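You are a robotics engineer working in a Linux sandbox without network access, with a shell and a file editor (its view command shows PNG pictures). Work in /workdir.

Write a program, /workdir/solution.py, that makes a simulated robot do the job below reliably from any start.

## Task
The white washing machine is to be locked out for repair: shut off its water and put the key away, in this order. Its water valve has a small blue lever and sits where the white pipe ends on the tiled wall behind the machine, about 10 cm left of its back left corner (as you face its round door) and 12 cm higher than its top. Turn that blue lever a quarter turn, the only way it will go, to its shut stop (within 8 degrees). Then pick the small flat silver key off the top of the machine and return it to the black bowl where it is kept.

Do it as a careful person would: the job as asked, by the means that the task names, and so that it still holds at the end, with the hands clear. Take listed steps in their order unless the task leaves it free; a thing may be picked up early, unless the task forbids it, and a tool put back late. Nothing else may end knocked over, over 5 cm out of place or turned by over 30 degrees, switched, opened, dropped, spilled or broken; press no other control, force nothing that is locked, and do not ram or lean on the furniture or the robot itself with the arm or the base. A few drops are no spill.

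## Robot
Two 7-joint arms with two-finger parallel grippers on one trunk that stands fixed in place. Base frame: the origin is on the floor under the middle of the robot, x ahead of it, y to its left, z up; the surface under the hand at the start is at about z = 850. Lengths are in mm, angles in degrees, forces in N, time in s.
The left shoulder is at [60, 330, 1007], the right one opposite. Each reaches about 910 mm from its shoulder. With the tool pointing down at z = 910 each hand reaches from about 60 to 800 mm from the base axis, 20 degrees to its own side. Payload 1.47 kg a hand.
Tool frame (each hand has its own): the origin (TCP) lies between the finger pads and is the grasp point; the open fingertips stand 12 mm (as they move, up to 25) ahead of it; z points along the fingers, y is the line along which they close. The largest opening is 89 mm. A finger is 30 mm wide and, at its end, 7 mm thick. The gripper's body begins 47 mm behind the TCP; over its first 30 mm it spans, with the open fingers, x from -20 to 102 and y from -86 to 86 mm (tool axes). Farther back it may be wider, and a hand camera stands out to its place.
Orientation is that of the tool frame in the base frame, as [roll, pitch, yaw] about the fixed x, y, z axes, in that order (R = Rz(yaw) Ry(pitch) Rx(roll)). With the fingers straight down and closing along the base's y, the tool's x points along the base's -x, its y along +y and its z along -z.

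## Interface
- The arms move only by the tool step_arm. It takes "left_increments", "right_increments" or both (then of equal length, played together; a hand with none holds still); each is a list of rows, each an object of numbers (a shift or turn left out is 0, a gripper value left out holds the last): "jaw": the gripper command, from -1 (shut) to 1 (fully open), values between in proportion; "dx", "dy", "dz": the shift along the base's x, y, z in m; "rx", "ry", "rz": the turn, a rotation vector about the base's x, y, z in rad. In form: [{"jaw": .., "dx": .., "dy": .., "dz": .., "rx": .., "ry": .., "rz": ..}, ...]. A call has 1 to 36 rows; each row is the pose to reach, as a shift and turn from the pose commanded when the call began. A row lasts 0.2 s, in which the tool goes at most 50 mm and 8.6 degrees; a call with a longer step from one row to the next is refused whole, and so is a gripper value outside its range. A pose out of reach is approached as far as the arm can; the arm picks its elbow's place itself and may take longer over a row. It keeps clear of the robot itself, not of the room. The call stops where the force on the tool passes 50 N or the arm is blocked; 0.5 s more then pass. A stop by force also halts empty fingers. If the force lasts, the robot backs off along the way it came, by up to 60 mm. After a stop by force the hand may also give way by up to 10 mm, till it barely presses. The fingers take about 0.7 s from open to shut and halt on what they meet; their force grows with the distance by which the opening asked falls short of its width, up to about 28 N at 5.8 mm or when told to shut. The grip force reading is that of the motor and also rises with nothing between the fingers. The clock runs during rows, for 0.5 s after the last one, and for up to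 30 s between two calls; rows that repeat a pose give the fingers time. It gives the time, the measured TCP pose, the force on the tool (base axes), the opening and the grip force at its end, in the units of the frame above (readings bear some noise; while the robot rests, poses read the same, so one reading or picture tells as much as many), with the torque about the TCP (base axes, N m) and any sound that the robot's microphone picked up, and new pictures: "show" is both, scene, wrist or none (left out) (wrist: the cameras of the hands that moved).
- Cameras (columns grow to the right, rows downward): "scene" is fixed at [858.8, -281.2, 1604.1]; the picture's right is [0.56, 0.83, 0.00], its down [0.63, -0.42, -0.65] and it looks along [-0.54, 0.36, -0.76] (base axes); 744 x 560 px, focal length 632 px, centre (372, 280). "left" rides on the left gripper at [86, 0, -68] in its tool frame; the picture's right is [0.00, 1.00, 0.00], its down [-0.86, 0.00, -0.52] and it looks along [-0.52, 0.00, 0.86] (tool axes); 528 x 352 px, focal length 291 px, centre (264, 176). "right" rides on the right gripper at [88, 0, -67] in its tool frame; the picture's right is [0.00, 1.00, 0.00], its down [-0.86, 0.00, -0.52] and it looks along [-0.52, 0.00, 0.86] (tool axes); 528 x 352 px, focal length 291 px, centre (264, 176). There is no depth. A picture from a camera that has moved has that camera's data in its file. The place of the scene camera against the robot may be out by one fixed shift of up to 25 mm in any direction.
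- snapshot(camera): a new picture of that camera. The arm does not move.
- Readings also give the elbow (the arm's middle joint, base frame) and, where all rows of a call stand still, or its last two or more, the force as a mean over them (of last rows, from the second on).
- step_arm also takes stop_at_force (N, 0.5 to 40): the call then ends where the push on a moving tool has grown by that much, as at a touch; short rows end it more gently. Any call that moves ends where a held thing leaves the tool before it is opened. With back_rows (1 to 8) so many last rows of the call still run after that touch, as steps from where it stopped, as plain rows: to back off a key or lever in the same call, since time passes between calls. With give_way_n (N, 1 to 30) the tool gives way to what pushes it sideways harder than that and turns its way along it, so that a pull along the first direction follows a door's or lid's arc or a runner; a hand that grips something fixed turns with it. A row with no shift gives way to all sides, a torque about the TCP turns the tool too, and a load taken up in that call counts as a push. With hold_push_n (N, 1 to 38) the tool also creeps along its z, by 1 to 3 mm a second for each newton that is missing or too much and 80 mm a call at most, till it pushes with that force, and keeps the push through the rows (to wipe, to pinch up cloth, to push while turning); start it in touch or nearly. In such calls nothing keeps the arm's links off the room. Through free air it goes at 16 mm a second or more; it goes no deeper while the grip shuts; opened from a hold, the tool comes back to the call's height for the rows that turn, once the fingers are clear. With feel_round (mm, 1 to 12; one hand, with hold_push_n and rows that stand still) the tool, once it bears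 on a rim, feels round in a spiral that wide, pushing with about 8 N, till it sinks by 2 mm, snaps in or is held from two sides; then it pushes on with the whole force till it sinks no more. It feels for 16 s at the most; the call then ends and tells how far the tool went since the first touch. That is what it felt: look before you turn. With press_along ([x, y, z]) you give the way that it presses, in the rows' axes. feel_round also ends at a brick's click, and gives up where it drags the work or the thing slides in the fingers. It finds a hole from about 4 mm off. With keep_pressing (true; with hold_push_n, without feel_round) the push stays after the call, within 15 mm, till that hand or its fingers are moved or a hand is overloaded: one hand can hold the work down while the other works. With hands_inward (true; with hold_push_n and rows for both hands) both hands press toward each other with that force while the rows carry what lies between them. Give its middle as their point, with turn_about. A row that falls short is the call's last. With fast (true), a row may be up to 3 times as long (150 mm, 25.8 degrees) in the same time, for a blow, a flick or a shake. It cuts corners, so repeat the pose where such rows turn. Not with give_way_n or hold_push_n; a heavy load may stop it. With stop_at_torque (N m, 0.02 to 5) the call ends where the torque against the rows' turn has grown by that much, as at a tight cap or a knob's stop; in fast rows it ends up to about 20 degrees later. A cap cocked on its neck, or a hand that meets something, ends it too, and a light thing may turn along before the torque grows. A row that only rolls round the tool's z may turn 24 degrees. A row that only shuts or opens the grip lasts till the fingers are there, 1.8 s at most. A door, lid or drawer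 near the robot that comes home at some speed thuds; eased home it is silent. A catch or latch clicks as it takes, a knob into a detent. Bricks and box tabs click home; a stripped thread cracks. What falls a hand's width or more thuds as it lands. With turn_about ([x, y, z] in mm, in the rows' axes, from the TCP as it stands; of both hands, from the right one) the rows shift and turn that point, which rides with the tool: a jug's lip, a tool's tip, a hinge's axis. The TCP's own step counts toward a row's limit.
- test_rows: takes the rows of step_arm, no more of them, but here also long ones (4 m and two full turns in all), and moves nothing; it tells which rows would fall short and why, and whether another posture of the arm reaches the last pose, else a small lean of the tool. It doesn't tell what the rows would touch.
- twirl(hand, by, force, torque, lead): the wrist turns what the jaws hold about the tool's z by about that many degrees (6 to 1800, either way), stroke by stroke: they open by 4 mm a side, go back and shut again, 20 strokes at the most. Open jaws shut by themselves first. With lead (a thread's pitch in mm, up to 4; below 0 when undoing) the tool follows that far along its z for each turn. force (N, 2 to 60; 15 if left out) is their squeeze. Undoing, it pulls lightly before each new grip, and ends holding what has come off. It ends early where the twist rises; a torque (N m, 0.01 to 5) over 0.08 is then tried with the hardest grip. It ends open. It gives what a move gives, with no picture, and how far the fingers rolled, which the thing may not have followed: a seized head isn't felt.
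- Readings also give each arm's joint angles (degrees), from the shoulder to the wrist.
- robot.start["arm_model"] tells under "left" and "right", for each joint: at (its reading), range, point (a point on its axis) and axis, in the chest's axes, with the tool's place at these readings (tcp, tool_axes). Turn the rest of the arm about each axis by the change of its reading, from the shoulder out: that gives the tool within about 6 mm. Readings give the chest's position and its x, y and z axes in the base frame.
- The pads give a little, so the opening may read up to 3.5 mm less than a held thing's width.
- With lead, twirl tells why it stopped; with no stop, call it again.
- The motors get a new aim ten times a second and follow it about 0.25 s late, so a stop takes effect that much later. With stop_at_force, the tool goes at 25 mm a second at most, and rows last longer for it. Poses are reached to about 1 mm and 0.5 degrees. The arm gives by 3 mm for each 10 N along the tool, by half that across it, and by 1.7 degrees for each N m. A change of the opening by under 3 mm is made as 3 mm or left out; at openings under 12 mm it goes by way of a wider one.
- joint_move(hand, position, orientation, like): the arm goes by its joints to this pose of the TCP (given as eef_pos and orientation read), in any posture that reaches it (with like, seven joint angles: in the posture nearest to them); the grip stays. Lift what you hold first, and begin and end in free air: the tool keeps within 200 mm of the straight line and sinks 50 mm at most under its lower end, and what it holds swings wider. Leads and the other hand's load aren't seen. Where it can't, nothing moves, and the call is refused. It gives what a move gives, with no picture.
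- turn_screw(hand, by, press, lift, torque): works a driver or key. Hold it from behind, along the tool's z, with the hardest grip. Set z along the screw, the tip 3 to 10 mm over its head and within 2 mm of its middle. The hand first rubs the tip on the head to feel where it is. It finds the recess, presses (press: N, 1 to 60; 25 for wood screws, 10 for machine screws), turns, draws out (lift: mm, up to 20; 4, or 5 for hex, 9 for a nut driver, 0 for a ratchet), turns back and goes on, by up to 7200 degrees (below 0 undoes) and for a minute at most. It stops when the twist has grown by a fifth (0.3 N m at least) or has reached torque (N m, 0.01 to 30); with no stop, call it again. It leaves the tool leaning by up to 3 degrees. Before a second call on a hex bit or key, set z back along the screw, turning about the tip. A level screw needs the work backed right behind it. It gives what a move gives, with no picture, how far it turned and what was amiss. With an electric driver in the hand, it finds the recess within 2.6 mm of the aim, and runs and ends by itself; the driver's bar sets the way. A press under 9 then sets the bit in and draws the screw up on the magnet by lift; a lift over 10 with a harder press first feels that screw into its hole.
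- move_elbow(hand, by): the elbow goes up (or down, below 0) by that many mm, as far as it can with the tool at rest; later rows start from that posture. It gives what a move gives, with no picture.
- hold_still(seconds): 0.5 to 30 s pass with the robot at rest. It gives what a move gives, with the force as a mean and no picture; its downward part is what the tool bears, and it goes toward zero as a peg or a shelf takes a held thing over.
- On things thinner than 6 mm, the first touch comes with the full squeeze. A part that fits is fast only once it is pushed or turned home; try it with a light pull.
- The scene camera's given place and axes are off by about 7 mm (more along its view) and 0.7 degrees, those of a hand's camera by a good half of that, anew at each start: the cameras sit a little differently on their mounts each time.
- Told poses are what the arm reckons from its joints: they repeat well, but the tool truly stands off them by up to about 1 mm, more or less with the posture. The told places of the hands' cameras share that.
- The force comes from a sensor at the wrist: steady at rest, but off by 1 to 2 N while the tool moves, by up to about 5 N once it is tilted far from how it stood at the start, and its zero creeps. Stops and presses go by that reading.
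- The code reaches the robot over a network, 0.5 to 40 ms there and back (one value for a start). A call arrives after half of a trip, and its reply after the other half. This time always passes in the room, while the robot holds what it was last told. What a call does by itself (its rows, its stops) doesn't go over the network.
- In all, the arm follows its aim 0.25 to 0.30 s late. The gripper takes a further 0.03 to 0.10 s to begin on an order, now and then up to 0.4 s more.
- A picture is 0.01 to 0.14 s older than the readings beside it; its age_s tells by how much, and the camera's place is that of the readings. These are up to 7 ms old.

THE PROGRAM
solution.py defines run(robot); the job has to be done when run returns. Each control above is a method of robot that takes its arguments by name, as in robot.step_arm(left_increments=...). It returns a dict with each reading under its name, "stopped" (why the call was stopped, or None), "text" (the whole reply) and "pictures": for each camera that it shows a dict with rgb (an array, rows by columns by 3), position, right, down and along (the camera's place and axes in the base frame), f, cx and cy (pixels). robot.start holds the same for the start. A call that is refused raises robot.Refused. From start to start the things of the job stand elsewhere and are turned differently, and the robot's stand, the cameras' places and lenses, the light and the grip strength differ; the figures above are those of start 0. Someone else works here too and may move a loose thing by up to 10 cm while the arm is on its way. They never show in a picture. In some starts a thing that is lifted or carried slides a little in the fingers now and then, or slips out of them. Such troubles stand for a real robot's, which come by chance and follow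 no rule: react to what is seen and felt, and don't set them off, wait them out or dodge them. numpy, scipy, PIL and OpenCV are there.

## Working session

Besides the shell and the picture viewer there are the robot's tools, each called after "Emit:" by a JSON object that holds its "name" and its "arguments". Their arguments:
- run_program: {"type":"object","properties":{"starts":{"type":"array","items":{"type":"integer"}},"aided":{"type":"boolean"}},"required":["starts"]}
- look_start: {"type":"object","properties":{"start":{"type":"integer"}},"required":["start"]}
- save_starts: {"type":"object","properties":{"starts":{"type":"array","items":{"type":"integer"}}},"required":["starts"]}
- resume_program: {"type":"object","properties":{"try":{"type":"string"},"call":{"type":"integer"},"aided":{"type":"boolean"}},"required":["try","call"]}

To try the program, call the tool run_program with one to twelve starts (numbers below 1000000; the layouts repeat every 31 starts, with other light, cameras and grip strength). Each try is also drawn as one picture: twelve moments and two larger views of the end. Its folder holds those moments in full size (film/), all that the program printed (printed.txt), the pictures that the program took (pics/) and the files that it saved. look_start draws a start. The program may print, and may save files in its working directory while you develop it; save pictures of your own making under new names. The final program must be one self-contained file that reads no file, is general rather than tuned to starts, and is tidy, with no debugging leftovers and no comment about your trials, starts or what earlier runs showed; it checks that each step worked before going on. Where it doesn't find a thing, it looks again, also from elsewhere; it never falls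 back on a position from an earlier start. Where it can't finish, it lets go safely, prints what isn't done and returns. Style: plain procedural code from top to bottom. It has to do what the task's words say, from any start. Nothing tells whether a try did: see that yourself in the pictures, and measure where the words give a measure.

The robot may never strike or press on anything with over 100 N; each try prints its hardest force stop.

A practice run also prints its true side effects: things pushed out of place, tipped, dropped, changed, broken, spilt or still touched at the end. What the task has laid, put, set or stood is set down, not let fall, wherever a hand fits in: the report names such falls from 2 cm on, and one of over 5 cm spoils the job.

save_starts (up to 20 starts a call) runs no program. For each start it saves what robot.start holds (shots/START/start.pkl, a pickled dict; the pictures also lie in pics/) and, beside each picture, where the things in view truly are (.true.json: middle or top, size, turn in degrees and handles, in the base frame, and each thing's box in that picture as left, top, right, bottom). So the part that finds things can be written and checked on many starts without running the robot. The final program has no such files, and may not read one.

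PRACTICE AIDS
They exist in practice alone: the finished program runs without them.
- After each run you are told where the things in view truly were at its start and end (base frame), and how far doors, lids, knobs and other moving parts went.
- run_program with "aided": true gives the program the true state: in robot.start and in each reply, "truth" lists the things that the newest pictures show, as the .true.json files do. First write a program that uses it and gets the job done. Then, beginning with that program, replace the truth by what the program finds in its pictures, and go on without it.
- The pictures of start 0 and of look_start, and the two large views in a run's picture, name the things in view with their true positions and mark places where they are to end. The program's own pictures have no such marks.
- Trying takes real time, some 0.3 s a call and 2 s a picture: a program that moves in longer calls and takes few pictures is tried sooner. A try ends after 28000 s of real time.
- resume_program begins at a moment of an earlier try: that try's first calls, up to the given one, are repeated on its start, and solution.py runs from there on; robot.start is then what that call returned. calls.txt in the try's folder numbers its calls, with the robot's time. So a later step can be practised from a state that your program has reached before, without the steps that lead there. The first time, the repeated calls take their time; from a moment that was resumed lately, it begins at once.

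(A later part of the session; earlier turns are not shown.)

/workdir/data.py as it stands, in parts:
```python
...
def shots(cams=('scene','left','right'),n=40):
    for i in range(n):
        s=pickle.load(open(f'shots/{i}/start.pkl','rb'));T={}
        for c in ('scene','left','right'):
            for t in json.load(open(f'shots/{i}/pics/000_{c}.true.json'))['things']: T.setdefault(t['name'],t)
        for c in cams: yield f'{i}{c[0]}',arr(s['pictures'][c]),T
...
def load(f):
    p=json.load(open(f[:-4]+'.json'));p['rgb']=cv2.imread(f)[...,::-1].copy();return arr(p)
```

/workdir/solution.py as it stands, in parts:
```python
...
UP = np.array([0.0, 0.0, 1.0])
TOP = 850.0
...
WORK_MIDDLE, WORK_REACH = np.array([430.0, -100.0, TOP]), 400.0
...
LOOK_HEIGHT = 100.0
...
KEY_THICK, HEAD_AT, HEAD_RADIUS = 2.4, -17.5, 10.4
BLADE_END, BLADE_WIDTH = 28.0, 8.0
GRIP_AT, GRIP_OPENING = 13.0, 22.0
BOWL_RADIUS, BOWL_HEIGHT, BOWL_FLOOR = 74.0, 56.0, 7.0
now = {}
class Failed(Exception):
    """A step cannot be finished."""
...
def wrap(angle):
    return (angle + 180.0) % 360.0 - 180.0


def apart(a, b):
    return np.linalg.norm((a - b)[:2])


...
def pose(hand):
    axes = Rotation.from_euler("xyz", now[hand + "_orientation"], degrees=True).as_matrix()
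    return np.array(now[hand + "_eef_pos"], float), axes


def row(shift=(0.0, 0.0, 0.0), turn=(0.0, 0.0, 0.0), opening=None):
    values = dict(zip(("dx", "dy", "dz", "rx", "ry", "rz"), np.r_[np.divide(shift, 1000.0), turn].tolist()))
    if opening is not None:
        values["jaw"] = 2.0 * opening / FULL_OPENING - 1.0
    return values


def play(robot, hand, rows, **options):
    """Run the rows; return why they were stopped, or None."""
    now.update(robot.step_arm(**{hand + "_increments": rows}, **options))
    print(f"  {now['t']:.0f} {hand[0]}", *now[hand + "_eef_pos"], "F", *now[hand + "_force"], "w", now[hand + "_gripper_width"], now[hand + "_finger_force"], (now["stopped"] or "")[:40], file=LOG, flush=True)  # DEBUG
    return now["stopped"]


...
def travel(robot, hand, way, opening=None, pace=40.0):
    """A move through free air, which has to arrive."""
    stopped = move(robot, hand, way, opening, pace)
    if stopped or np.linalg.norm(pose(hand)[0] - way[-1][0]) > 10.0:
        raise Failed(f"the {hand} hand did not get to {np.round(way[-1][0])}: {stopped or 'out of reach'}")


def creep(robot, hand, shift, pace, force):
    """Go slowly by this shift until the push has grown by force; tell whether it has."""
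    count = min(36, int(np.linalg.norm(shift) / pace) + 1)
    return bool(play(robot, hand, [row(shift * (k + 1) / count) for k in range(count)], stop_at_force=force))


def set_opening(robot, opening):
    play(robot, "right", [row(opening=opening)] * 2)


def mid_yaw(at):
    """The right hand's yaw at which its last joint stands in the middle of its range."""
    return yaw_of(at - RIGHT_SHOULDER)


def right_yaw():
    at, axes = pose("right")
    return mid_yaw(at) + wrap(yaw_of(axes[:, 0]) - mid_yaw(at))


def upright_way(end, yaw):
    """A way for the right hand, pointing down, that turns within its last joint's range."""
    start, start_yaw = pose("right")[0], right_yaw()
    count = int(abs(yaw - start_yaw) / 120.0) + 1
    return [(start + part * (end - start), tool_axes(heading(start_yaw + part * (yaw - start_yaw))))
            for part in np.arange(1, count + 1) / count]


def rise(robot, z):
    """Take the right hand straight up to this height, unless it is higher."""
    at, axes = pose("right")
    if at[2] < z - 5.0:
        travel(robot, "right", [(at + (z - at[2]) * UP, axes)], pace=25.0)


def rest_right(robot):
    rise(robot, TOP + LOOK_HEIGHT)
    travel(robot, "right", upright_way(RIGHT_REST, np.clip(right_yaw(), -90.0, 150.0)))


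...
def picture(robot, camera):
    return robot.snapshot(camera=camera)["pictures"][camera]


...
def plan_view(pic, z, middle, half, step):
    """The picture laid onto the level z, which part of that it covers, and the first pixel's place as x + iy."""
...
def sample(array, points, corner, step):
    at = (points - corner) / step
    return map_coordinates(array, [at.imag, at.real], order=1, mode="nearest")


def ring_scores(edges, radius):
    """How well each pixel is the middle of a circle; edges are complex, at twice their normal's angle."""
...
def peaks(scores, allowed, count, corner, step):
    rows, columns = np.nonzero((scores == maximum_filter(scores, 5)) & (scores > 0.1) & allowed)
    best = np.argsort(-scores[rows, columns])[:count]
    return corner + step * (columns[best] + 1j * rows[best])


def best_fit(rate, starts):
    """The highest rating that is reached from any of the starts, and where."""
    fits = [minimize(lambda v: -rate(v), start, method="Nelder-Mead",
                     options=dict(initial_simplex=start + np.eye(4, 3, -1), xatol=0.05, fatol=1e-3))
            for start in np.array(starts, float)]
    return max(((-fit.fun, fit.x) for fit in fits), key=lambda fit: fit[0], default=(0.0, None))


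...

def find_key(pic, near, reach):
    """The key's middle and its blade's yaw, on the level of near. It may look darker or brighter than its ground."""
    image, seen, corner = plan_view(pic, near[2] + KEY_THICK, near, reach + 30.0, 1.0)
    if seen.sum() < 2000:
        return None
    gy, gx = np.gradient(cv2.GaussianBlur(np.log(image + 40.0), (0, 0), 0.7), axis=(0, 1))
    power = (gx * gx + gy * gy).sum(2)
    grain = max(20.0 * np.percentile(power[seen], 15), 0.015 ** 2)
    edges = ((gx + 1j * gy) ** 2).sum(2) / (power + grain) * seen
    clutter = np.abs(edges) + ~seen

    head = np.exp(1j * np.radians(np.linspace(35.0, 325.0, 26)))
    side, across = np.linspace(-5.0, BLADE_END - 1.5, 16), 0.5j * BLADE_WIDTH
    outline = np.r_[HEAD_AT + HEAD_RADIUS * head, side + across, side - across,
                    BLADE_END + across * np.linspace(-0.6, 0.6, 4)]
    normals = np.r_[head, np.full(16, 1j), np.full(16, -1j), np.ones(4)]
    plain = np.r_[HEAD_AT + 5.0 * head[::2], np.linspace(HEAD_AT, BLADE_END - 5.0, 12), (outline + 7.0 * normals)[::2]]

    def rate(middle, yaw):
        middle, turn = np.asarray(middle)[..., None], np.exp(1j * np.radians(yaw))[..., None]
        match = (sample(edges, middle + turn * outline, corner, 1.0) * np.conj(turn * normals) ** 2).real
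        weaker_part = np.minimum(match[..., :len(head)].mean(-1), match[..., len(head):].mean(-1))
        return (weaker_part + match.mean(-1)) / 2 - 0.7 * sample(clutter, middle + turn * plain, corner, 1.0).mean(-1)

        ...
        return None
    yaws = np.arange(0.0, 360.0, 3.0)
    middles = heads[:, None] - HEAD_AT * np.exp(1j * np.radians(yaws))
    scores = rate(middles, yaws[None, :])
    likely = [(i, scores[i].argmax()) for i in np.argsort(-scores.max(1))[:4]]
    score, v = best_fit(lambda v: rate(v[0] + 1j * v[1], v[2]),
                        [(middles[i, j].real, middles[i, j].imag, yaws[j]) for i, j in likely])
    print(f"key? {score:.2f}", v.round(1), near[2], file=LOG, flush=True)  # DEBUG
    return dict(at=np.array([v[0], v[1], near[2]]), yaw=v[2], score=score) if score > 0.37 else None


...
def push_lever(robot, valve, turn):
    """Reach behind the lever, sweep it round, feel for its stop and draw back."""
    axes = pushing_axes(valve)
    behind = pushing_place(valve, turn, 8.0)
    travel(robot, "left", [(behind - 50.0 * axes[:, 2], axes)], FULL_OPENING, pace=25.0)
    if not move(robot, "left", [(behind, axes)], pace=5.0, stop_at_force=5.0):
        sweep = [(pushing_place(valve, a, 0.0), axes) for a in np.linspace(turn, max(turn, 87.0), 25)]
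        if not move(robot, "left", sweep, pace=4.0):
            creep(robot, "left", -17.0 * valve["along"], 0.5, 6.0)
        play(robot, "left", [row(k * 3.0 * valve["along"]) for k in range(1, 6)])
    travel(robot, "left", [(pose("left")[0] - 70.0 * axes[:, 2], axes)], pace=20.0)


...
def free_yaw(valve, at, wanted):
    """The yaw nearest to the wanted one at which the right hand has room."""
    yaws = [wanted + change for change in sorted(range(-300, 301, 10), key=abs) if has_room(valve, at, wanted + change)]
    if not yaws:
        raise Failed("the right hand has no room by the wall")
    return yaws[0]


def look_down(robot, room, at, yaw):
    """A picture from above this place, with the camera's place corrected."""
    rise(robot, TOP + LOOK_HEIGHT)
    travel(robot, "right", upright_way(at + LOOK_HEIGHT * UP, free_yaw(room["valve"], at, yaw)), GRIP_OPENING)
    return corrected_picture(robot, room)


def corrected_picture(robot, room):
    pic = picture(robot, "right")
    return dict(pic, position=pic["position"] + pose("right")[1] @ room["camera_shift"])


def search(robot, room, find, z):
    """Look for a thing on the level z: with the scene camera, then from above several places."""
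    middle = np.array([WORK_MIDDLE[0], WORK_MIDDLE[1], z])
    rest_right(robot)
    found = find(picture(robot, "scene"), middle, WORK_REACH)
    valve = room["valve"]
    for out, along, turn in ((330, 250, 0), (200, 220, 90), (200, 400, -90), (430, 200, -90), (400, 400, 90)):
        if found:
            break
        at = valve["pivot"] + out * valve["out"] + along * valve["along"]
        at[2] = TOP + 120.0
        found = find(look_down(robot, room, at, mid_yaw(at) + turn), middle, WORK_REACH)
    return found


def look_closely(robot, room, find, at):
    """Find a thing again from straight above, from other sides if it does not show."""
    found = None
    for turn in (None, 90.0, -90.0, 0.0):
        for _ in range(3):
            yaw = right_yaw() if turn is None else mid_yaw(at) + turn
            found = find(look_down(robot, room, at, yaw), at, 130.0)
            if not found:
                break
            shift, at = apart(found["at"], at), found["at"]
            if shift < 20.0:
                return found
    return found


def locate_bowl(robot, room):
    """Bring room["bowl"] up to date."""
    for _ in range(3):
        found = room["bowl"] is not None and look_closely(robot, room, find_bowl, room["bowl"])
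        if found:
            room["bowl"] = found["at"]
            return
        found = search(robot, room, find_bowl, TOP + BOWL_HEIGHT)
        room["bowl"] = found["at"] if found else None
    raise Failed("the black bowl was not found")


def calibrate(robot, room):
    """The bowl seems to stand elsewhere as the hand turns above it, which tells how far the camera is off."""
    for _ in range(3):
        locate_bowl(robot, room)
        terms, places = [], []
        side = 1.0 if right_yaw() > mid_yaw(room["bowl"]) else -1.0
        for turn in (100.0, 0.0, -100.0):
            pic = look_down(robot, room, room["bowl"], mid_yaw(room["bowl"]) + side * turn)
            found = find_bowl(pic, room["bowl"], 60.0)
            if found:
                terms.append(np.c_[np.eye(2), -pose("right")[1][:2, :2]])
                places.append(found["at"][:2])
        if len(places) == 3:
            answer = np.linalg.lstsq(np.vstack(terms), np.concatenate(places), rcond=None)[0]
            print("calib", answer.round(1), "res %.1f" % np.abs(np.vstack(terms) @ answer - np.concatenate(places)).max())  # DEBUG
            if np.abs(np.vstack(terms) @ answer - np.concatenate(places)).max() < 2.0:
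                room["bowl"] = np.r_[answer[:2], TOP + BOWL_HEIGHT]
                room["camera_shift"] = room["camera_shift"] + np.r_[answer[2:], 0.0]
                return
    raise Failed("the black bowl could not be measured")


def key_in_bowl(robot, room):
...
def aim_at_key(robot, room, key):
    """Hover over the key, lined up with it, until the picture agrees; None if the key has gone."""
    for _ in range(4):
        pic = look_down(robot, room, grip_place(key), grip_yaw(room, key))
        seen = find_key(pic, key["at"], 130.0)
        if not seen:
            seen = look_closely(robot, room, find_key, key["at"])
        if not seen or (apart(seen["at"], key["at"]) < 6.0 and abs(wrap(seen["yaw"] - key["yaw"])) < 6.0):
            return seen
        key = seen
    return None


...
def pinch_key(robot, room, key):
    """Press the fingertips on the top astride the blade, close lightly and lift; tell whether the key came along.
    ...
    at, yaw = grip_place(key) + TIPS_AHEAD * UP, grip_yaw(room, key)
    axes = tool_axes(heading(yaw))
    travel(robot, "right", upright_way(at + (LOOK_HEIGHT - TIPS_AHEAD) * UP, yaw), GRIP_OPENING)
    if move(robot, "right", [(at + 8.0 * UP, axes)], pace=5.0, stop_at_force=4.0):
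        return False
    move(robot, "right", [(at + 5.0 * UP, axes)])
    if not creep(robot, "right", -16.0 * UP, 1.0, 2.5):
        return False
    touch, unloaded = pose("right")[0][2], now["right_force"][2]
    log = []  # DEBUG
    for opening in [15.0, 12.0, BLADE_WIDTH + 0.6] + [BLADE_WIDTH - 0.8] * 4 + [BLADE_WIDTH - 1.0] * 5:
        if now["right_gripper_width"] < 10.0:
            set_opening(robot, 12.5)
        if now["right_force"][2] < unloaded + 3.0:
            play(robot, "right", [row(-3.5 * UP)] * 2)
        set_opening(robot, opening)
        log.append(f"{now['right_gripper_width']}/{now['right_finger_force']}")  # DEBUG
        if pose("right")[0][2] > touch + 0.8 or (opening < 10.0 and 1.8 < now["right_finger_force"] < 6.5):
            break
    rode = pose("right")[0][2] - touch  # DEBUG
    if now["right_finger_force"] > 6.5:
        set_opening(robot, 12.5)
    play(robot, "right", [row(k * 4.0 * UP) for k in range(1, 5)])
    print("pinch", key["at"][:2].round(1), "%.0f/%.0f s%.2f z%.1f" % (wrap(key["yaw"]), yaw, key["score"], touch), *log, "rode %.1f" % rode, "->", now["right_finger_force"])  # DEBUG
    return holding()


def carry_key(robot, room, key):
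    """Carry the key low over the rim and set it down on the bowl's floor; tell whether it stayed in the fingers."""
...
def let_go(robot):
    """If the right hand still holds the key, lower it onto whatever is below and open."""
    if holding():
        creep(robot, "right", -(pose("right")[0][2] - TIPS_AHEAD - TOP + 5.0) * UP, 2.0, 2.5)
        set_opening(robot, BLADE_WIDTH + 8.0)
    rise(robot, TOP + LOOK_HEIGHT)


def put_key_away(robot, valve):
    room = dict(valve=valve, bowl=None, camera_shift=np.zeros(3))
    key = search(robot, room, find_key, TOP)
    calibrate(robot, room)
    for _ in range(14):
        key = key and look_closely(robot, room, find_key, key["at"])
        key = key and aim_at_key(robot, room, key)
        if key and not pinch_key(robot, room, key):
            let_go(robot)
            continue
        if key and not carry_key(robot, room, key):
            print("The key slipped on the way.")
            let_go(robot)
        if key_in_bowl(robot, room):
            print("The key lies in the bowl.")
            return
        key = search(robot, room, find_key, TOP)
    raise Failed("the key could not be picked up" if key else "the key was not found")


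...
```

View /workdir/pics/v.png

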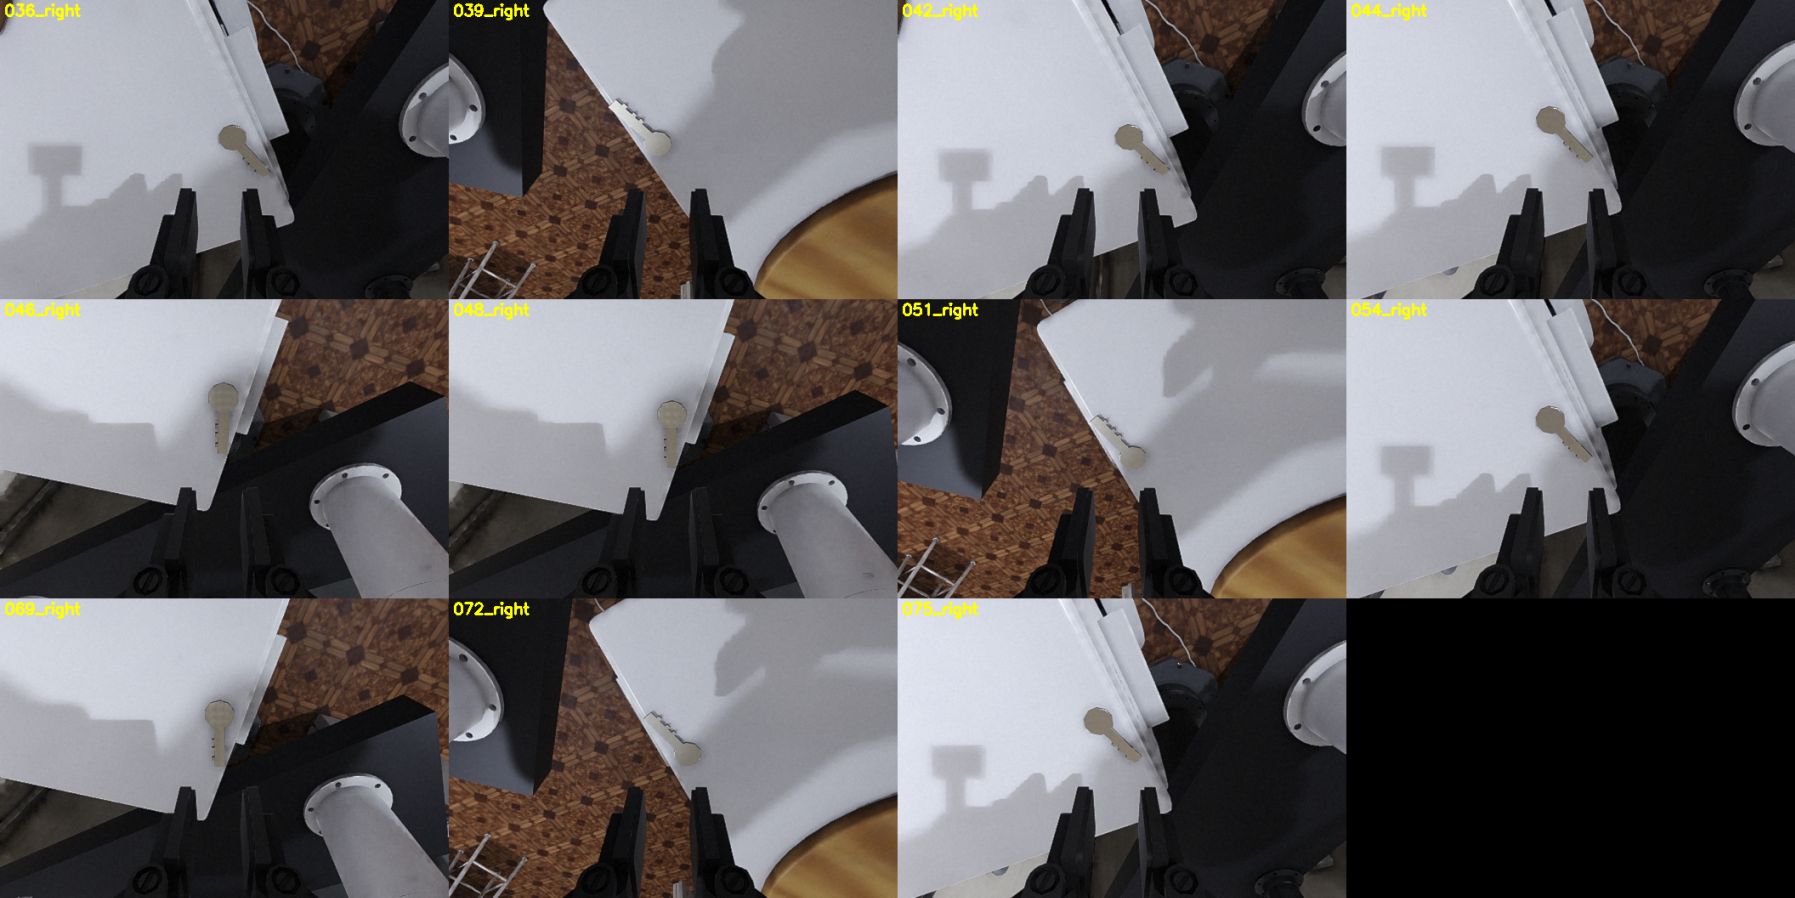

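```bash
cd /workdir && cat > tk3.py <<'E'
import numpy as np,data,glob,sys,re,io,json,solution as S
K={0:(356,-141,-95),19:(535,75,-128),1:(281,-206,-7),9:(307,-235,-119),11:(527,78,-6),16:(443,-118,-157),20:(330,-264,-123),21:(304,-250,150),22:(287,-168,1),6:(346,-195,78)}
import itertools,pickle
D=[]
for d in glob.glob('runs/01[34]_start*'):
    s=int(d.split('start')[1]);k=K[s]
    for f in sorted(glob.glob(d+'/pics/*_right.png')):
        p=data.load(f)
        if abs(p['position'][2]-1017)<8 and np.hypot(*(p['position'][:2]-k[:2]))<140 and p['along'][2]<0: D.append((f'{s}/{f[-13:-10]}',p,k,130))
for n,p,T in data.shots(('scene',)): D.append((n,p,(*T['door key']['centre'][:2],T['door key']['yaw']),400))
pickle.dump(D,open('/tmp/D.pkl','wb'));print(len(D))
E
python3 tk3.py; cat > tk4.py <<'E'
import numpy as np,pickle,cv2,sys,itertools
from solution import *
D=pickle.load(open('/tmp/D.pkl','rb'))
def fk(pic, near, reach, G,FL,CM,W,cap):
    image, seen, corner = plan_view(pic, near[2] + KEY_THICK, near, reach + 30.0, 1.0)
    gy, gx = np.gradient(cv2.GaussianBlur(np.log(image + 40.0), (0, 0), 0.7), axis=(0, 1))
    power = (gx * gx + gy * gy).sum(2)
    grain = min(max(G * np.percentile(power[seen], 15), FL ** 2),cap**2)
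    edges = ((gx + 1j * gy) ** 2).sum(2) / (power + grain) * seen
    clutter = power/(power+CM*grain)*seen + ~seen
    head = np.exp(1j * np.radians(np.linspace(35.0, 325.0, 26)))
    side, across = np.linspace(-5.0, BLADE_END - 1.5, 16), 0.5j * BLADE_WIDTH
    outline = np.r_[HEAD_AT + HEAD_RADIUS * head, side + across, side - across, BLADE_END + across * np.linspace(-0.6, 0.6, 4)]
    normals = np.r_[head, np.full(16, 1j), np.full(16, -1j), np.ones(4)]
    inner = np.r_[HEAD_AT + 5.0 * head[::2], np.linspace(HEAD_AT, BLADE_END - 5.0, 12)];outer=(outline + 7.0 * normals)[::2]
    def rate(middle, yaw):
        middle, turn = np.asarray(middle)[..., None], np.exp(1j * np.radians(yaw))[..., None]
        match = (sample(edges, middle + turn * outline, corner, 1.0) * np.conj(turn * normals) ** 2).real
        weaker_part = np.minimum(match[..., :len(head)].mean(-1), match[..., len(head):].mean(-1))
        return (weaker_part + match.mean(-1)) / 2 - W[0] * sample(clutter, middle + turn * inner, corner, 1.0).mean(-1)- W[1] * sample(clutter, middle + turn * outer, corner, 1.0).mean(-1)
    bright = cv2.blur(image.mean(2), (11, 11)) > 0.25 * np.percentile(pic["rgb"], 95)
    heads = peaks(ring_scores(edges, HEAD_RADIUS) - 0.3 * cv2.blur(clutter, (11, 11)), bright, 80, corner, 1.0)
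    yaws = np.arange(0.0, 360.0, 3.0)
    middles = heads[:, None] - HEAD_AT * np.exp(1j * np.radians(yaws))
    scores = rate(middles, yaws[None, :])
    likely = [(i, scores[i].argmax()) for i in np.argsort(-scores.max(1))[:4]]
    return [best_fit(lambda v: rate(v[0] + 1j * v[1], v[2]),[(middles[i, j].real, middles[i, j].imag, yaws[j])]) for i, j in likely]
for P in eval(sys.argv[1]):
    g={};b={};gs={};bs={}
    for n,p,k,r in D:
        F=fk(p,np.array([k[0],k[1],850.]) if r<200 else WORK_MIDDLE,r,*P)
        ok=lambda v:np.hypot(v[0]-k[0],v[1]-k[1])<35 and abs(wrap(v[2]-k[2]))<12
        (g if r<200 else gs)[n]=max([s for s,v in F if ok(v)],default=0);(b if r<200 else bs)[n]=max([s for s,v in F if not ok(v)],default=0)
    f=lambda d,s,n:' '.join('%.2f'%x for x in sorted(d.values(),reverse=s)[:n])
    print(P,'\n  hand good',f(g,False,16),'med %.2f'%np.median(list(g.values())),'bad',f(b,True,4),'| scene good',f(gs,False,3),'bad',f(bs,True,3),flush=True)
E
python3 tk4.py "[(20,.015,1,(.29,.41),1),(20,.015,1,(.4,.2),1),(20,.015,3,(.4,.3),1),(20,.015,3,(.6,.2),1)]" > /tmp/a.txt & python3 tk4.py "[(10,.015,3,(.5,.3),.025),(20,.015,8,(.8,.3),1),(10,.01,8,(.7,.3),.02),(0,.02,2,(.5,.25),1)]" > /tmp/b.txt; wait; cat /tmp/a.txt /tmp/b.txt
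```

```text
83
(20, 0.015, 1, (0.29, 0.41), 1) 
  hand good 0.17 0.22 0.24 0.25 0.29 0.30 0.30 0.30 0.32 0.32 0.33 0.33 0.35 0.38 0.39 0.39 med 0.45 bad 0.24 0.23 0.23 0.23 | scene good 0.48 0.49 0.49 bad 0.34 0.29 0.28
(20, 0.015, 1, (0.4, 0.2), 1) 
  hand good 0.20 0.24 0.26 0.30 0.33 0.33 0.35 0.37 0.39 0.39 0.40 0.40 0.42 0.42 0.42 0.44 med 0.50 bad 0.30 0.29 0.28 0.28 | scene good 0.51 0.51 0.51 bad 0.34 0.34 0.33
(20, 0.015, 3, (0.4, 0.3), 1) 
  hand good 0.29 0.33 0.38 0.40 0.43 0.44 0.45 0.45 0.45 0.45 0.46 0.48 0.48 0.50 0.50 0.51 med 0.56 bad 0.34 0.33 0.31 0.30 | scene good 0.57 0.58 0.59 bad 0.41 0.38 0.37
(20, 0.015, 3, (0.6, 0.2), 1) 
  hand good 0.00 0.33 0.35 0.37 0.40 0.41 0.45 0.46 0.46 0.46 0.47 0.47 0.48 0.49 0.49 0.49 med 0.55 bad 0.35 0.34 0.33 0.32 | scene good 0.50 0.54 0.55 bad 0.38 0.38 0.37
(10, 0.015, 3, (0.5, 0.3), 0.025) 
  hand good 0.00 0.00 0.24 0.33 0.36 0.37 0.38 0.39 0.40 0.41 0.42 0.42 0.47 0.47 0.47 0.48 med 0.53 bad 0.32 0.32 0.28 0.28 | scene good 0.52 0.54 0.55 bad 0.38 0.36 0.35
(20, 0.015, 8, (0.8, 0.3), 1) 
  hand good 0.00 0.38 0.42 0.45 0.47 0.49 0.50 0.50 0.50 0.50 0.51 0.51 0.52 0.53 0.53 0.54 med 0.58 bad 0.36 0.35 0.34 0.33 | scene good 0.56 0.58 0.59 bad 0.44 0.42 0.39
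(10, 0.01, 8, (0.7, 0.3), 0.02) 
  hand good 0.00 0.33 0.36 0.38 0.43 0.43 0.45 0.46 0.47 0.48 0.49 0.49 0.50 0.50 0.50 0.52 med 0.58 bad 0.34 0.33 0.33 0.32 | scene good 0.49 0.52 0.55 bad 0.45 0.41 0.40
(0, 0.02, 2, (0.5, 0.25), 1) 
  hand good 0.00 0.27 0.31 0.34 0.35 0.39 0.40 0.40 0.41 0.41 0.43 0.44 0.45 0.47 0.47 0.48 med 0.49 bad 0.33 0.31 0.30 0.29 | scene good 0.52 0.56 0.57 bad 0.36 0.35 0.34
```

```bash
cd /workdir && python3 - <<'E'
s=open('solution.py').read()
def rep(a,b,n=1):
    global s
    assert s.count(a)==n,(a,s.count(a))
    s=s.replace(a,b)
def between(a,b,new):
    global s
    i=s.index(a);j=s.index(b,i);s=s[:i]+new+s[j:]
rep('''def find_key(pic, near, reach):
    """The key's middle and its blade's yaw, on the level of near. It may look darker or brighter than its ground."""''',
'''def find_key(pic, near, reach, yaw=None):
    """The key's middle and its blade's yaw, on the level of near. It may look darker or brighter than its ground.

    With a yaw, the key is expected at near, and a fainter match will do there.
    """''')
rep("clutter = np.abs(edges) + ~seen","clutter = np.where(seen, power / (power + 5.0 * grain), 1.0)")
rep('''    def rate(middle, yaw):
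        middle, turn = np.asarray(middle)[..., None], np.exp(1j * np.radians(yaw))[..., None]''','''    def rate(middle, angle):
        middle, turn = np.asarray(middle)[..., None], np.exp(1j * np.radians(angle))[..., None]''')
rep("- 0.7 * sample(clutter","- 0.8 * sample(clutter")
rep('''    return dict(at=np.array([v[0], v[1], near[2]]), yaw=v[2], score=score) if score > 0.37 else None
''','''    key = dict(at=np.array([v[0], v[1], near[2]]), yaw=v[2], score=score)
    expected = yaw is not None and apart(key["at"], near) < 8.0 and abs(wrap(key["yaw"] - yaw)) < 8.0
    return key if score > (0.3 if expected else 0.41) else None
''')
rep('''            creep(robot, "left", -17.0 * valve["along"], 0.5, 6.0)
''','''            drag = np.linalg.norm(now["left_force"])
            creep(robot, "left", -20.0 * valve["along"], 0.55, np.clip(44.0 - drag, 4.0, 5.0 + 0.3 * drag))
''')
between("def look_down(","def corrected_picture",'''def look_down(robot, room, at, yaw):
    """A picture from above this place, with the camera's place corrected."""
    valve = room["valve"]
    at = at + max(0.0, 80.0 - (at - valve["pivot"]) @ valve["out"]) * valve["out"]
    rise(robot, TOP + LOOK_HEIGHT)
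    travel(robot, "right", upright_way(at + LOOK_HEIGHT * UP, free_yaw(valve, at, yaw)), GRIP_OPENING)
    return corrected_picture(robot, room)


''')
between("def search(robot","def calibrate",'''def look_closely(robot, room, find, at):
    """Find a thing again from straight above, from other sides if it does not show."""
    found = None
    for turn in (None, 90.0, -90.0, 0.0):
        for _ in range(3):
            yaw = right_yaw() if turn is None else mid_yaw(at) + turn
            found = find(look_down(robot, room, at, yaw), at, 130.0)
            if not found or not within_reach(room, found["at"]):
                found = None
                break
            shift, at = apart(found["at"], at), found["at"]
            if shift < 25.0:
                return found
    return found


def within_reach(room, at):
    return 200.0 < np.hypot(at[0], at[1]) < 800.0 and (at - room["valve"]["pivot"]) @ room["valve"]["out"] > 20.0


def overviews(robot, room):
    """Pictures of the whole top: the scene camera's, again with the hand out of its way, then the hand's own."""
    yield picture(robot, "scene")
    rest_right(robot)
    yield picture(robot, "scene")
    valve = room["valve"]
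    for out, along, turn in ((330, 250, 0), (200, 220, 90), (200, 400, -90), (430, 200, -90), (400, 400, 90)):
        at = valve["pivot"] + out * valve["out"] + along * valve["along"]
        yield look_down(robot, room, at, mid_yaw(at) + turn)


def search(robot, room, find, z):
    """Look all over the level z for a thing, and confirm it from close by."""
    for pic in overviews(robot, room):
        found = find(pic, np.r_[WORK_MIDDLE[:2], z], WORK_REACH)
        found = found and within_reach(room, found["at"]) and look_closely(robot, room, find, found["at"])
        if found:
            return found
    return None


def locate_bowl(robot, room):
    """Bring room["bowl"] up to date."""
    found = room["bowl"] is not None and look_closely(robot, room, find_bowl, room["bowl"])
    found = found or search(robot, room, find_bowl, TOP + BOWL_HEIGHT)
    if not found:
        raise Failed("the black bowl was not found")
    room["bowl"] = found["at"]


''')
rep('''        seen = find_key(pic, key["at"], 130.0)
''','''        seen = find_key(pic, key["at"], 130.0, key["yaw"])
''')
between('''    touch, unloaded = pose("right")''',"    rode = pose(",'''    picture(robot, "right")  # DEBUG
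    touch = pose("right")[0][2]
    play(robot, "right", [row(-4.0 * UP)] * 2)
    set_opening(robot, 15.0)
    set_opening(robot, 12.0)
    log = []  # DEBUG
    opening = BLADE_WIDTH + 0.6
    for _ in range(10):
        set_opening(robot, opening)
        squeeze = now["right_finger_force"]
        log.append(f"{opening:.1f}:{now['right_gripper_width']}/{squeeze}/{now['right_force'][2]:.0f}")  # DEBUG
        if pose("right")[0][2] > touch + 0.8 or 2.0 < squeeze < 6.5:
            break
        opening = np.clip(opening + (0.3 if squeeze > 2.0 else -0.4), BLADE_WIDTH - 1.2, BLADE_WIDTH + 1.2)
        set_opening(robot, 12.0)
        play(robot, "right", [row(-0.1 * UP)] * 2)
''')
rep('''    if now["right_finger_force"] > 6.5:
        set_opening(robot, 12.5)
''','')
between('''    key = search(robot, room, find_key, TOP)
    calibrate''','''    raise Failed("the key could not''','''    calibrate(robot, room)
    key = None
    for _ in range(14):
        key = key or search(robot, room, find_key, TOP)
        key = key and aim_at_key(robot, room, key)
        if key and not pinch_key(robot, room, key):
            let_go(robot)
            continue
        if key and not carry_key(robot, room, key):
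            print("The key slipped on the way.")
            let_go(robot)
        if key_in_bowl(robot, room):
            print("The key lies in the bowl.")
            return
        key = None
''')
open('solution.py','w').write(s)
E
python3 -c "import solution"
```

```text
(no output)
```

Emit:
{"name": "run_program", "arguments": {"starts": [2,3,4,5,7,8,10,12,13,14]}}

```text
start 2: the program ran to its end; ended at 73 s after 51 calls; force stops 0; side effects: none; picture: runs/015_start2/film.png
truly, at the start (base frame, mm): washer water lever middle [542.0, 229.0, 970.0], turned to 90.0 degrees (shut 0.0, open 90.0); door key middle [395.0, -89.0, 851.0], turned -50.0 degrees; black bowl middle [612.0, -25.0, 878.0], turned -45.0 degrees; round wooden board middle [624.0, -350.0, 858.0], turned -15.0 degrees; pink rag middle [837.0, -181.0, 871.0], its own corners [[817.0, -103.0, 854.0], [831.0, -231.0, 853.0], [955.0, -222.0, 853.0], [741.0, -194.0, 854.0]], 31% lying open; washing machine soap drawer middle [363.0, -216.0, 770.0], slid to 0.0 (shut 0.0, open 200.0)
truly, at the end (base frame, mm): washer water lever middle [498.0, 229.0, 970.0], turned to 0.0 degrees (shut 0.0, open 90.0); door key middle [606.0, -17.0, 858.0], turned -49.0 degrees; black bowl middle [612.0, -25.0, 878.0], turned -45.0 degrees; washing machine soap drawer middle [363.0, -216.0, 770.0], slid to 0.0 (shut 0.0, open 200.0); round wooden board middle [624.0, -350.0, 858.0], turned -15.0 degrees
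truly, parts that move: washer water lever turns from 0 (shut) to 90 (open) degrees: 90 at the start, -0 to 90 on the way, 0 at the end; washing machine soap drawer slides from 0 (shut) to 200 (open) mm: 0 at the start, 0 to 0 on the way, 0 at the end
lever 3 [520.5 251.2 972.3 -46.1] rms 0.71
The water is shut off: the lever has turned by 89 degrees.
calib [609.9 -24.9  -0.4  -1.6] res 1.1
pinch [393.9 -85.9] -50/-50 s0.78 z875.5 8.6:8.0/4.1/8 rode -0.3 -> 3.1
The key lies in the bowl.

start 3: the program ran to its end; ended at 77 s after 48 calls; force stops 0; side effects: none; picture: runs/015_start3/film.png
truly, at the start (base frame, mm): washer water lever middle [542.0, 229.0, 970.0], turned to 90.0 degrees (shut 0.0, open 90.0); door key middle [333.0, -185.0, 851.0], turned -81.0 degrees; black bowl middle [563.0, 55.0, 878.0], turned 128.0 degrees
truly, at the end (base frame, mm): washer water lever middle [498.0, 229.0, 970.0], turned to 0.0 degrees (shut 0.0, open 90.0); door key middle [563.0, 59.0, 858.0], turned -79.0 degrees; black bowl middle [563.0, 55.0, 878.0], turned 128.0 degrees; washing machine soap drawer middle [363.0, -216.0, 770.0], slid to 0.0 (shut 0.0, open 200.0); washing machine program dial middle [426.0, -408.0, 776.0], turned to 0.0 degrees (shut 0.0, open 315.0); round wooden board middle [624.0, -350.0, 858.0], turned -15.0 degrees
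truly, parts that move: washer water lever turns from 0 (shut) to 90 (open) degrees: 90 at the start, -0 to 90 on the way, 0 at the end; washing machine program dial turns from 0 (shut) to 315 (open) degrees: 0 at the start, 0 to 0 on the way, 0 at the end; washing machine soap drawer slides from 0 (shut) to 200 (open) mm: 0 at the start, 0 to 0 on the way, 0 at the end
lever 3 [518.1 250.3 971.3 -44.6] rms 0.44
The water is shut off: the lever has turned by 89 degrees.
calib [562.5  54.3  -7.6   4. ] res 1.6
pinch [ 336.4 -185.1] -79/101 s0.35 z875.1 8.6:8.0/2.4/10 rode -0.1 -> 2.1
Not done: the key is not put away (the right hand did not get to [ 564.   53. 1006.]: out of reach).

start 4: the program ran to its end; ended at 77 s after 57 calls; force stops 0; side effects: none; picture: runs/015_start4/film.png
truly, at the start (base frame, mm): washer water lever middle [542.0, 229.0, 970.0], turned to 90.0 degrees (shut 0.0, open 90.0); door key middle [486.0, -71.0, 851.0], turned -50.0 degrees; black bowl middle [612.0, -25.0, 878.0], turned -45.0 degrees; washing machine soap drawer middle [363.0, -216.0, 770.0], slid to 0.0 (shut 0.0, open 200.0)
truly, at the end (base frame, mm): washer water lever middle [498.0, 229.0, 970.0], turned to -0.0 degrees (shut 0.0, open 90.0); door key middle [608.0, -19.0, 858.0], turned -50.0 degrees; black bowl middle [612.0, -25.0, 878.0], turned -45.0 degrees; washing machine soap drawer middle [363.0, -216.0, 770.0], slid to 0.0 (shut 0.0, open 200.0)
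truly, parts that move: washer water lever turns from 0 (shut) to 90 (open) degrees: 90 at the start, -0 to 90 on the way, -0 at the end; washing machine soap drawer slides from 0 (shut) to 200 (open) mm: 0 at the start, 0 to 0 on the way, 0 at the end; washing machine program dial turns from 0 (shut) to 315 (open) degrees: 0 at the start, 0 to 0 on the way, 0 at the end
lever 3 [521.1 251.2 971.9 -45.7] rms 0.51
The water is shut off: the lever has turned by 89 degrees.
calib [611.7 -25.9   1.3   1.1] res 0.9
pinch [487.5 -69.9] -50/-50 s0.75 z875.5 8.6:8.8/1.7/8 8.2:8.8/1.2/8 7.8:7.9/4.1/9 rode -0.5 -> 4.2
The key lies in the bowl.

start 5: the program ran to its end; ended at 110 s after 78 calls; force stops 0; side effects: none; picture: runs/015_start5/film.png
truly, at the start (base frame, mm): washer water lever middle [542.0, 300.0, 970.0], turned to 90.0 degrees (shut 0.0, open 90.0); door key middle [404.0, -58.0, 851.0], turned -15.0 degrees; black bowl middle [612.0, 46.0, 878.0], turned -45.0 degrees
truly, at the end (base frame, mm): washer water lever middle [498.0, 300.0, 970.0], turned to -0.0 degrees (shut 0.0, open 90.0); door key middle [607.0, 49.0, 858.0], turned -15.0 degrees; black bowl middle [612.0, 46.0, 878.0], turned -45.0 degrees; washing machine soap drawer middle [363.0, -145.0, 770.0], slid to 0.0 (shut 0.0, open 200.0); round wooden board middle [624.0, -279.0, 858.0], turned -15.0 degrees
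truly, parts that move: washer water lever turns from 0 (shut) to 90 (open) degrees: 90 at the start, -0 to 90 on the way, -0 at the end; washing machine soap drawer slides from 0 (shut) to 200 (open) mm: 0 at the start, 0 to 0 on the way, 0 at the end; washing machine program dial turns from 0 (shut) to 315 (open) degrees: 0 at the start, 0 to 0 on the way, 0 at the end
lever 3 [519.3 321.9 970.4 -45.5] rms 0.40
The water is shut off: the lever has turned by 90 degrees.
calib [612.2  45.8  -3.7  -2.6] res 0.6
pinch [404.1 -56.8] -15/-15 s0.76 z875.1 8.6:8.5/1.5/9 8.2:8.2/16.6/8 8.5:8.2/13.4/8 8.8:8.2/7.5/8 9.1:9.5/1.2/10 8.7:8.2/9.4/9 9.0:8.2/7.4/9 9.2:9.5/1.0/10 8.8:8.5/1.1/10 8.4:8.2/3.6/11 rode -0.2 -> 3.3
The key lies in the bowl.

start 7: the program ran to its end; ended at 94 s after 64 calls; force stops 0; side effects: none; picture: runs/015_start7/film.png
truly, at the start (base frame, mm): washer water lever middle [542.0, 229.0, 970.0], turned to 90.0 degrees (shut 0.0, open 90.0); door key middle [348.0, -173.0, 851.0], turned -148.0 degrees; black bowl middle [612.0, -25.0, 878.0], turned -45.0 degrees; washing machine soap drawer middle [363.0, -216.0, 770.0], slid to 0.0 (shut 0.0, open 200.0)
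truly, at the end (base frame, mm): washer water lever middle [498.0, 229.0, 970.0], turned to -0.0 degrees (shut 0.0, open 90.0); door key middle [613.0, -23.0, 858.0], turned -148.0 degrees; black bowl middle [612.0, -25.0, 878.0], turned -45.0 degrees; washing machine soap drawer middle [363.0, -216.0, 770.0], slid to 0.0 (shut 0.0, open 200.0); washing machine program dial middle [426.0, -408.0, 776.0], turned to 0.0 degrees (shut 0.0, open 315.0); round wooden board middle [625.0, -350.0, 858.0], turned -15.0 degrees
truly, parts that move: washer water lever turns from 0 (shut) to 90 (open) degrees: 90 at the start, -0 to 90 on the way, -0 at the end; washing machine soap drawer slides from 0 (shut) to 200 (open) mm: 0 at the start, 0 to 0 on the way, 0 at the end; washing machine program dial turns from 0 (shut) to 315 (open) degrees: 0 at the start, 0 to 0 on the way, 0 at the end
lever 3 [519.2 251.5 971.8 -45.3] rms 0.44
The water is shut off: the lever has turned by 89 degrees.
calib [610.2 -25.4   0.9   2.7] res 0.6
pinch [ 346.5 -173.8] -148/32 s0.45 z875.1 8.6:8.0/1.4/9 8.2:8.0/7.1/9 8.5:8.0/7.8/9 8.8:8.0/6.3/9 rode -0.2 -> 6.6
The key lies in the bowl.

start 8: the program ran to its end; ended at 158 s after 107 calls; force stops 0; side effects: none; picture: runs/015_start8/film.png
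truly, at the start (base frame, mm): washer water lever middle [542.0, 229.0, 970.0], turned to 90.0 degrees (shut 0.0, open 90.0); door key middle [404.0, -175.0, 851.0], turned 106.0 degrees; black bowl middle [612.0, -25.0, 878.0], turned -45.0 degrees
truly, at the end (base frame, mm): washer water lever middle [498.0, 229.0, 970.0], turned to -0.0 degrees (shut 0.0, open 90.0); door key middle [613.0, -26.0, 858.0], turned 112.0 degrees; black bowl middle [612.0, -25.0, 878.0], turned -45.0 degrees; washing machine soap drawer middle [363.0, -216.0, 770.0], slid to 0.0 (shut 0.0, open 200.0); washing machine program dial middle [426.0, -408.0, 776.0], turned to 0.0 degrees (shut 0.0, open 315.0); round wooden board middle [624.0, -350.0, 858.0], turned -15.0 degrees
truly, parts that move: washer water lever turns from 0 (shut) to 90 (open) degrees: 90 at the start, -0 to 90 on the way, -0 at the end; washing machine program dial turns from 0 (shut) to 315 (open) degrees: 0 at the start, 0 to 0 on the way, 0 at the end; washing machine soap drawer slides from 0 (shut) to 200 (open) mm: 0 at the start, 0 to 0 on the way, 0 at the end
lever 3 [520.  251.9 969.9 -45.1] rms 0.46
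The water is shut off: the lever has turned by 90 degrees.
calib [610.9 -23.5  -3.8  -1.4] res 0.8
pinch [ 403.7 -175.3] 109/109 s0.60 z875.2 8.6:8.0/6.4/10 rode 0.0 -> 0.0
pinch [ 405.1 -174.8] 111/111 s0.56 z875.4 8.6:8.0/10.2/10 8.9:8.0/7.6/10 9.2:8.0/6.9/9 9.2:8.8/0.0/10 8.8:8.0/6.9/9 9.1:8.0/2.8/7 rode -0.4 -> 0.1
pinch [ 404.4 -176.5] 112/112 s0.60 z875.4 8.6:8.0/13.9/10 8.9:8.0/7.5/10 9.2:8.0/6.9/10 9.2:9.6/0.1/9 8.8:8.0/7.4/9 9.1:8.0/3.0/9 rode -0.3 -> 2.4
The key lies in the bowl.

start 10: the program ran to its end; ended at 139 s after 96 calls; force stops 0; side effects: none; picture: runs/015_start10/film.png
truly, at the start (base frame, mm): washer water lever middle [506.0, 194.0, 970.0], turned to 90.0 degrees (shut 0.0, open 90.0); door key middle [402.0, -75.0, 851.0], turned 105.0 degrees; black bowl middle [532.0, 23.0, 878.0], turned 137.0 degrees
truly, at the end (base frame, mm): washer water lever middle [462.0, 194.0, 970.0], turned to -0.0 degrees (shut 0.0, open 90.0); door key middle [541.0, 21.0, 858.0], turned 106.0 degrees; black bowl middle [532.0, 23.0, 878.0], turned 137.0 degrees; round wooden board middle [589.0, -385.0, 858.0], turned -15.0 degrees; washing machine program dial middle [391.0, -443.0, 776.0], turned to 0.0 degrees (shut 0.0, open 315.0)
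truly, parts that move: washer water lever turns from 0 (shut) to 90 (open) degrees: 90 at the start, -0 to 90 on the way, -0 at the end; washing machine program dial turns from 0 (shut) to 315 (open) degrees: 0 at the start, 0 to 0 on the way, 0 at the end
lever 3 [483.7 216.1 970.3 -45.2] rms 0.37
The water is shut off: the lever has turned by 89 degrees.
calib [532.6  21.4  -5.8   0.4] res 1.7
pinch [404.6 -74.9] 105/105 s0.70 z875.1 8.6:7.9/6.5/8 8.9:7.9/7.8/8 9.2:8.4/0.0/6 8.8:7.9/6.7/8 9.1:7.9/6.7/8 9.2:7.9/7.0/6 9.2:9.2/1.4/10 8.8:10.8/0.1/5 8.4:12.0/0.1/10 8.0:7.9/7.9/9 rode -0.1 -> 0.1
pinch [408.4 -74.5] 107/107 s0.67 z875.2 8.6:7.9/7.2/8 8.9:7.9/3.1/8 rode -0.5 -> 3.1
The key lies in the bowl.

start 12: the program ran to its end; ended at 101 s after 66 calls; force stops 0; side effects: none; picture: runs/015_start12/film.png
truly, at the start (base frame, mm): washer water lever middle [542.0, 229.0, 970.0], turned to 90.0 degrees (shut 0.0, open 90.0); door key middle [375.0, -146.0, 851.0], turned -74.0 degrees; black bowl middle [612.0, -25.0, 878.0], turned -45.0 degrees; washing machine soap drawer middle [363.0, -216.0, 770.0], slid to 0.0 (shut 0.0, open 200.0)
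truly, at the end (base frame, mm): washer water lever middle [498.0, 229.0, 970.0], turned to -0.0 degrees (shut 0.0, open 90.0); door key middle [607.0, -17.0, 858.0], turned -73.0 degrees; black bowl middle [612.0, -25.0, 878.0], turned -45.0 degrees; washing machine soap drawer middle [363.0, -216.0, 770.0], slid to 0.0 (shut 0.0, open 200.0); washing machine program dial middle [426.0, -408.0, 776.0], turned to 0.0 degrees (shut 0.0, open 315.0); round wooden board middle [624.0, -350.0, 858.0], turned -15.0 degrees
truly, parts that move: washer water lever turns from 0 (shut) to 90 (open) degrees: 90 at the start, -0 to 90 on the way, -0 at the end; washing machine soap drawer slides from 0 (shut) to 200 (open) mm: 0 at the start, 0 to 0 on the way, 0 at the end; washing machine program dial turns from 0 (shut) to 315 (open) degrees: 0 at the start, 0 to 0 on the way, 0 at the end
lever 3 [519.8 250.1 971.8 -45.5] rms 0.44
The water is shut off: the lever has turned by 89 degrees.
calib [611.7 -23.8  -3.3   0.2] res 0.6
pinch [ 376.2 -147.1] -73/107 s0.69 z875.2 8.6:8.0/7.7/8 8.9:8.0/7.0/9 9.2:8.0/11.1/9 9.2:8.0/10.3/9 9.2:8.0/8.2/9 9.2:8.0/6.0/8 rode 0.1 -> 6.3
The key lies in the bowl.

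start 13: the program ran to its end; ended at 91 s after 60 calls; force stops 0; side effects: none; picture: runs/015_start13/film.png
truly, at the start (base frame, mm): washer water lever middle [542.0, 229.0, 970.0], turned to 90.0 degrees (shut 0.0, open 90.0); door key middle [464.0, -86.0, 851.0], turned 135.0 degrees; black bowl middle [612.0, -25.0, 878.0], turned -45.0 degrees; round wooden board middle [625.0, -350.0, 858.0], turned -15.0 degrees
truly, at the end (base frame, mm): washer water lever middle [498.0, 229.0, 970.0], turned to -0.0 degrees (shut 0.0, open 90.0); door key middle [615.0, -27.0, 858.0], turned 135.0 degrees; black bowl middle [612.0, -25.0, 878.0], turned -45.0 degrees; washing machine soap drawer middle [363.0, -216.0, 770.0], slid to 0.0 (shut 0.0, open 200.0); round wooden board middle [625.0, -350.0, 858.0], turned -15.0 degrees
truly, parts that move: washer water lever turns from 0 (shut) to 90 (open) degrees: 90 at the start, -0 to 90 on the way, -0 at the end; washing machine soap drawer slides from 0 (shut) to 200 (open) mm: 0 at the start, 0 to 0 on the way, 0 at the end
lever 3 [520.  250.5 970.1 -45.8] rms 0.53
The water is shut off: the lever has turned by 89 degrees.
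calib [610.1 -24.5  -2.   -1. ] res 0.6
pinch [463.7 -83.5] 134/-46 s0.76 z875.2 8.6:8.5/1.8/9 8.2:8.1/0.9/7 7.8:9.6/0.1/4 7.4:8.1/3.6/8 rode -0.6 -> 4.0
The key lies in the bowl.

start 14: the program ran to its end; ended at 116 s after 85 calls; force stops 0; side effects: none; picture: runs/015_start14/film.png
truly, at the start (base frame, mm): washer water lever middle [542.0, 229.0, 970.0], turned to 90.0 degrees (shut 0.0, open 90.0); door key middle [413.0, -131.0, 851.0], turned -20.0 degrees; black bowl middle [518.0, 8.0, 878.0], turned 129.0 degrees
truly, at the end (base frame, mm): washer water lever middle [498.0, 229.0, 970.0], turned to -0.0 degrees (shut 0.0, open 90.0); door key middle [516.0, 11.0, 858.0], turned -20.0 degrees; black bowl middle [518.0, 8.0, 878.0], turned 129.0 degrees; washing machine soap drawer middle [363.0, -216.0, 770.0], slid to 0.0 (shut 0.0, open 200.0)
truly, parts that move: washer water lever turns from 0 (shut) to 90 (open) degrees: 90 at the start, -0 to 90 on the way, -0 at the end; washing machine program dial turns from 0 (shut) to 315 (open) degrees: 0 at the start, 0 to 0 on the way, 0 at the end; washing machine soap drawer slides from 0 (shut) to 200 (open) mm: 0 at the start, 0 to 0 on the way, 0 at the end
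lever 3 [520.6 250.1 970.3 -45.8] rms 0.47
The water is shut off: the lever has turned by 89 degrees.
calib [519.2   7.9  -1.    0.6] res 1.9
pinch [ 413.8 -128.8] -20/-20 s0.73 z875.1 8.6:8.0/7.0/8 8.9:8.0/4.0/7 rode -0.2 -> 0.0
pinch [ 414.1 -126.3] -20/-20 s0.76 z875.2 8.6:8.3/1.0/8 8.2:8.0/1.6/8 7.8:8.0/8.7/8 8.1:8.8/2.0/8 7.7:8.0/6.7/7 8.0:8.3/1.5/9 7.6:8.0/2.6/7 rode -0.4 -> 2.5
The key lies in the bowl.
```

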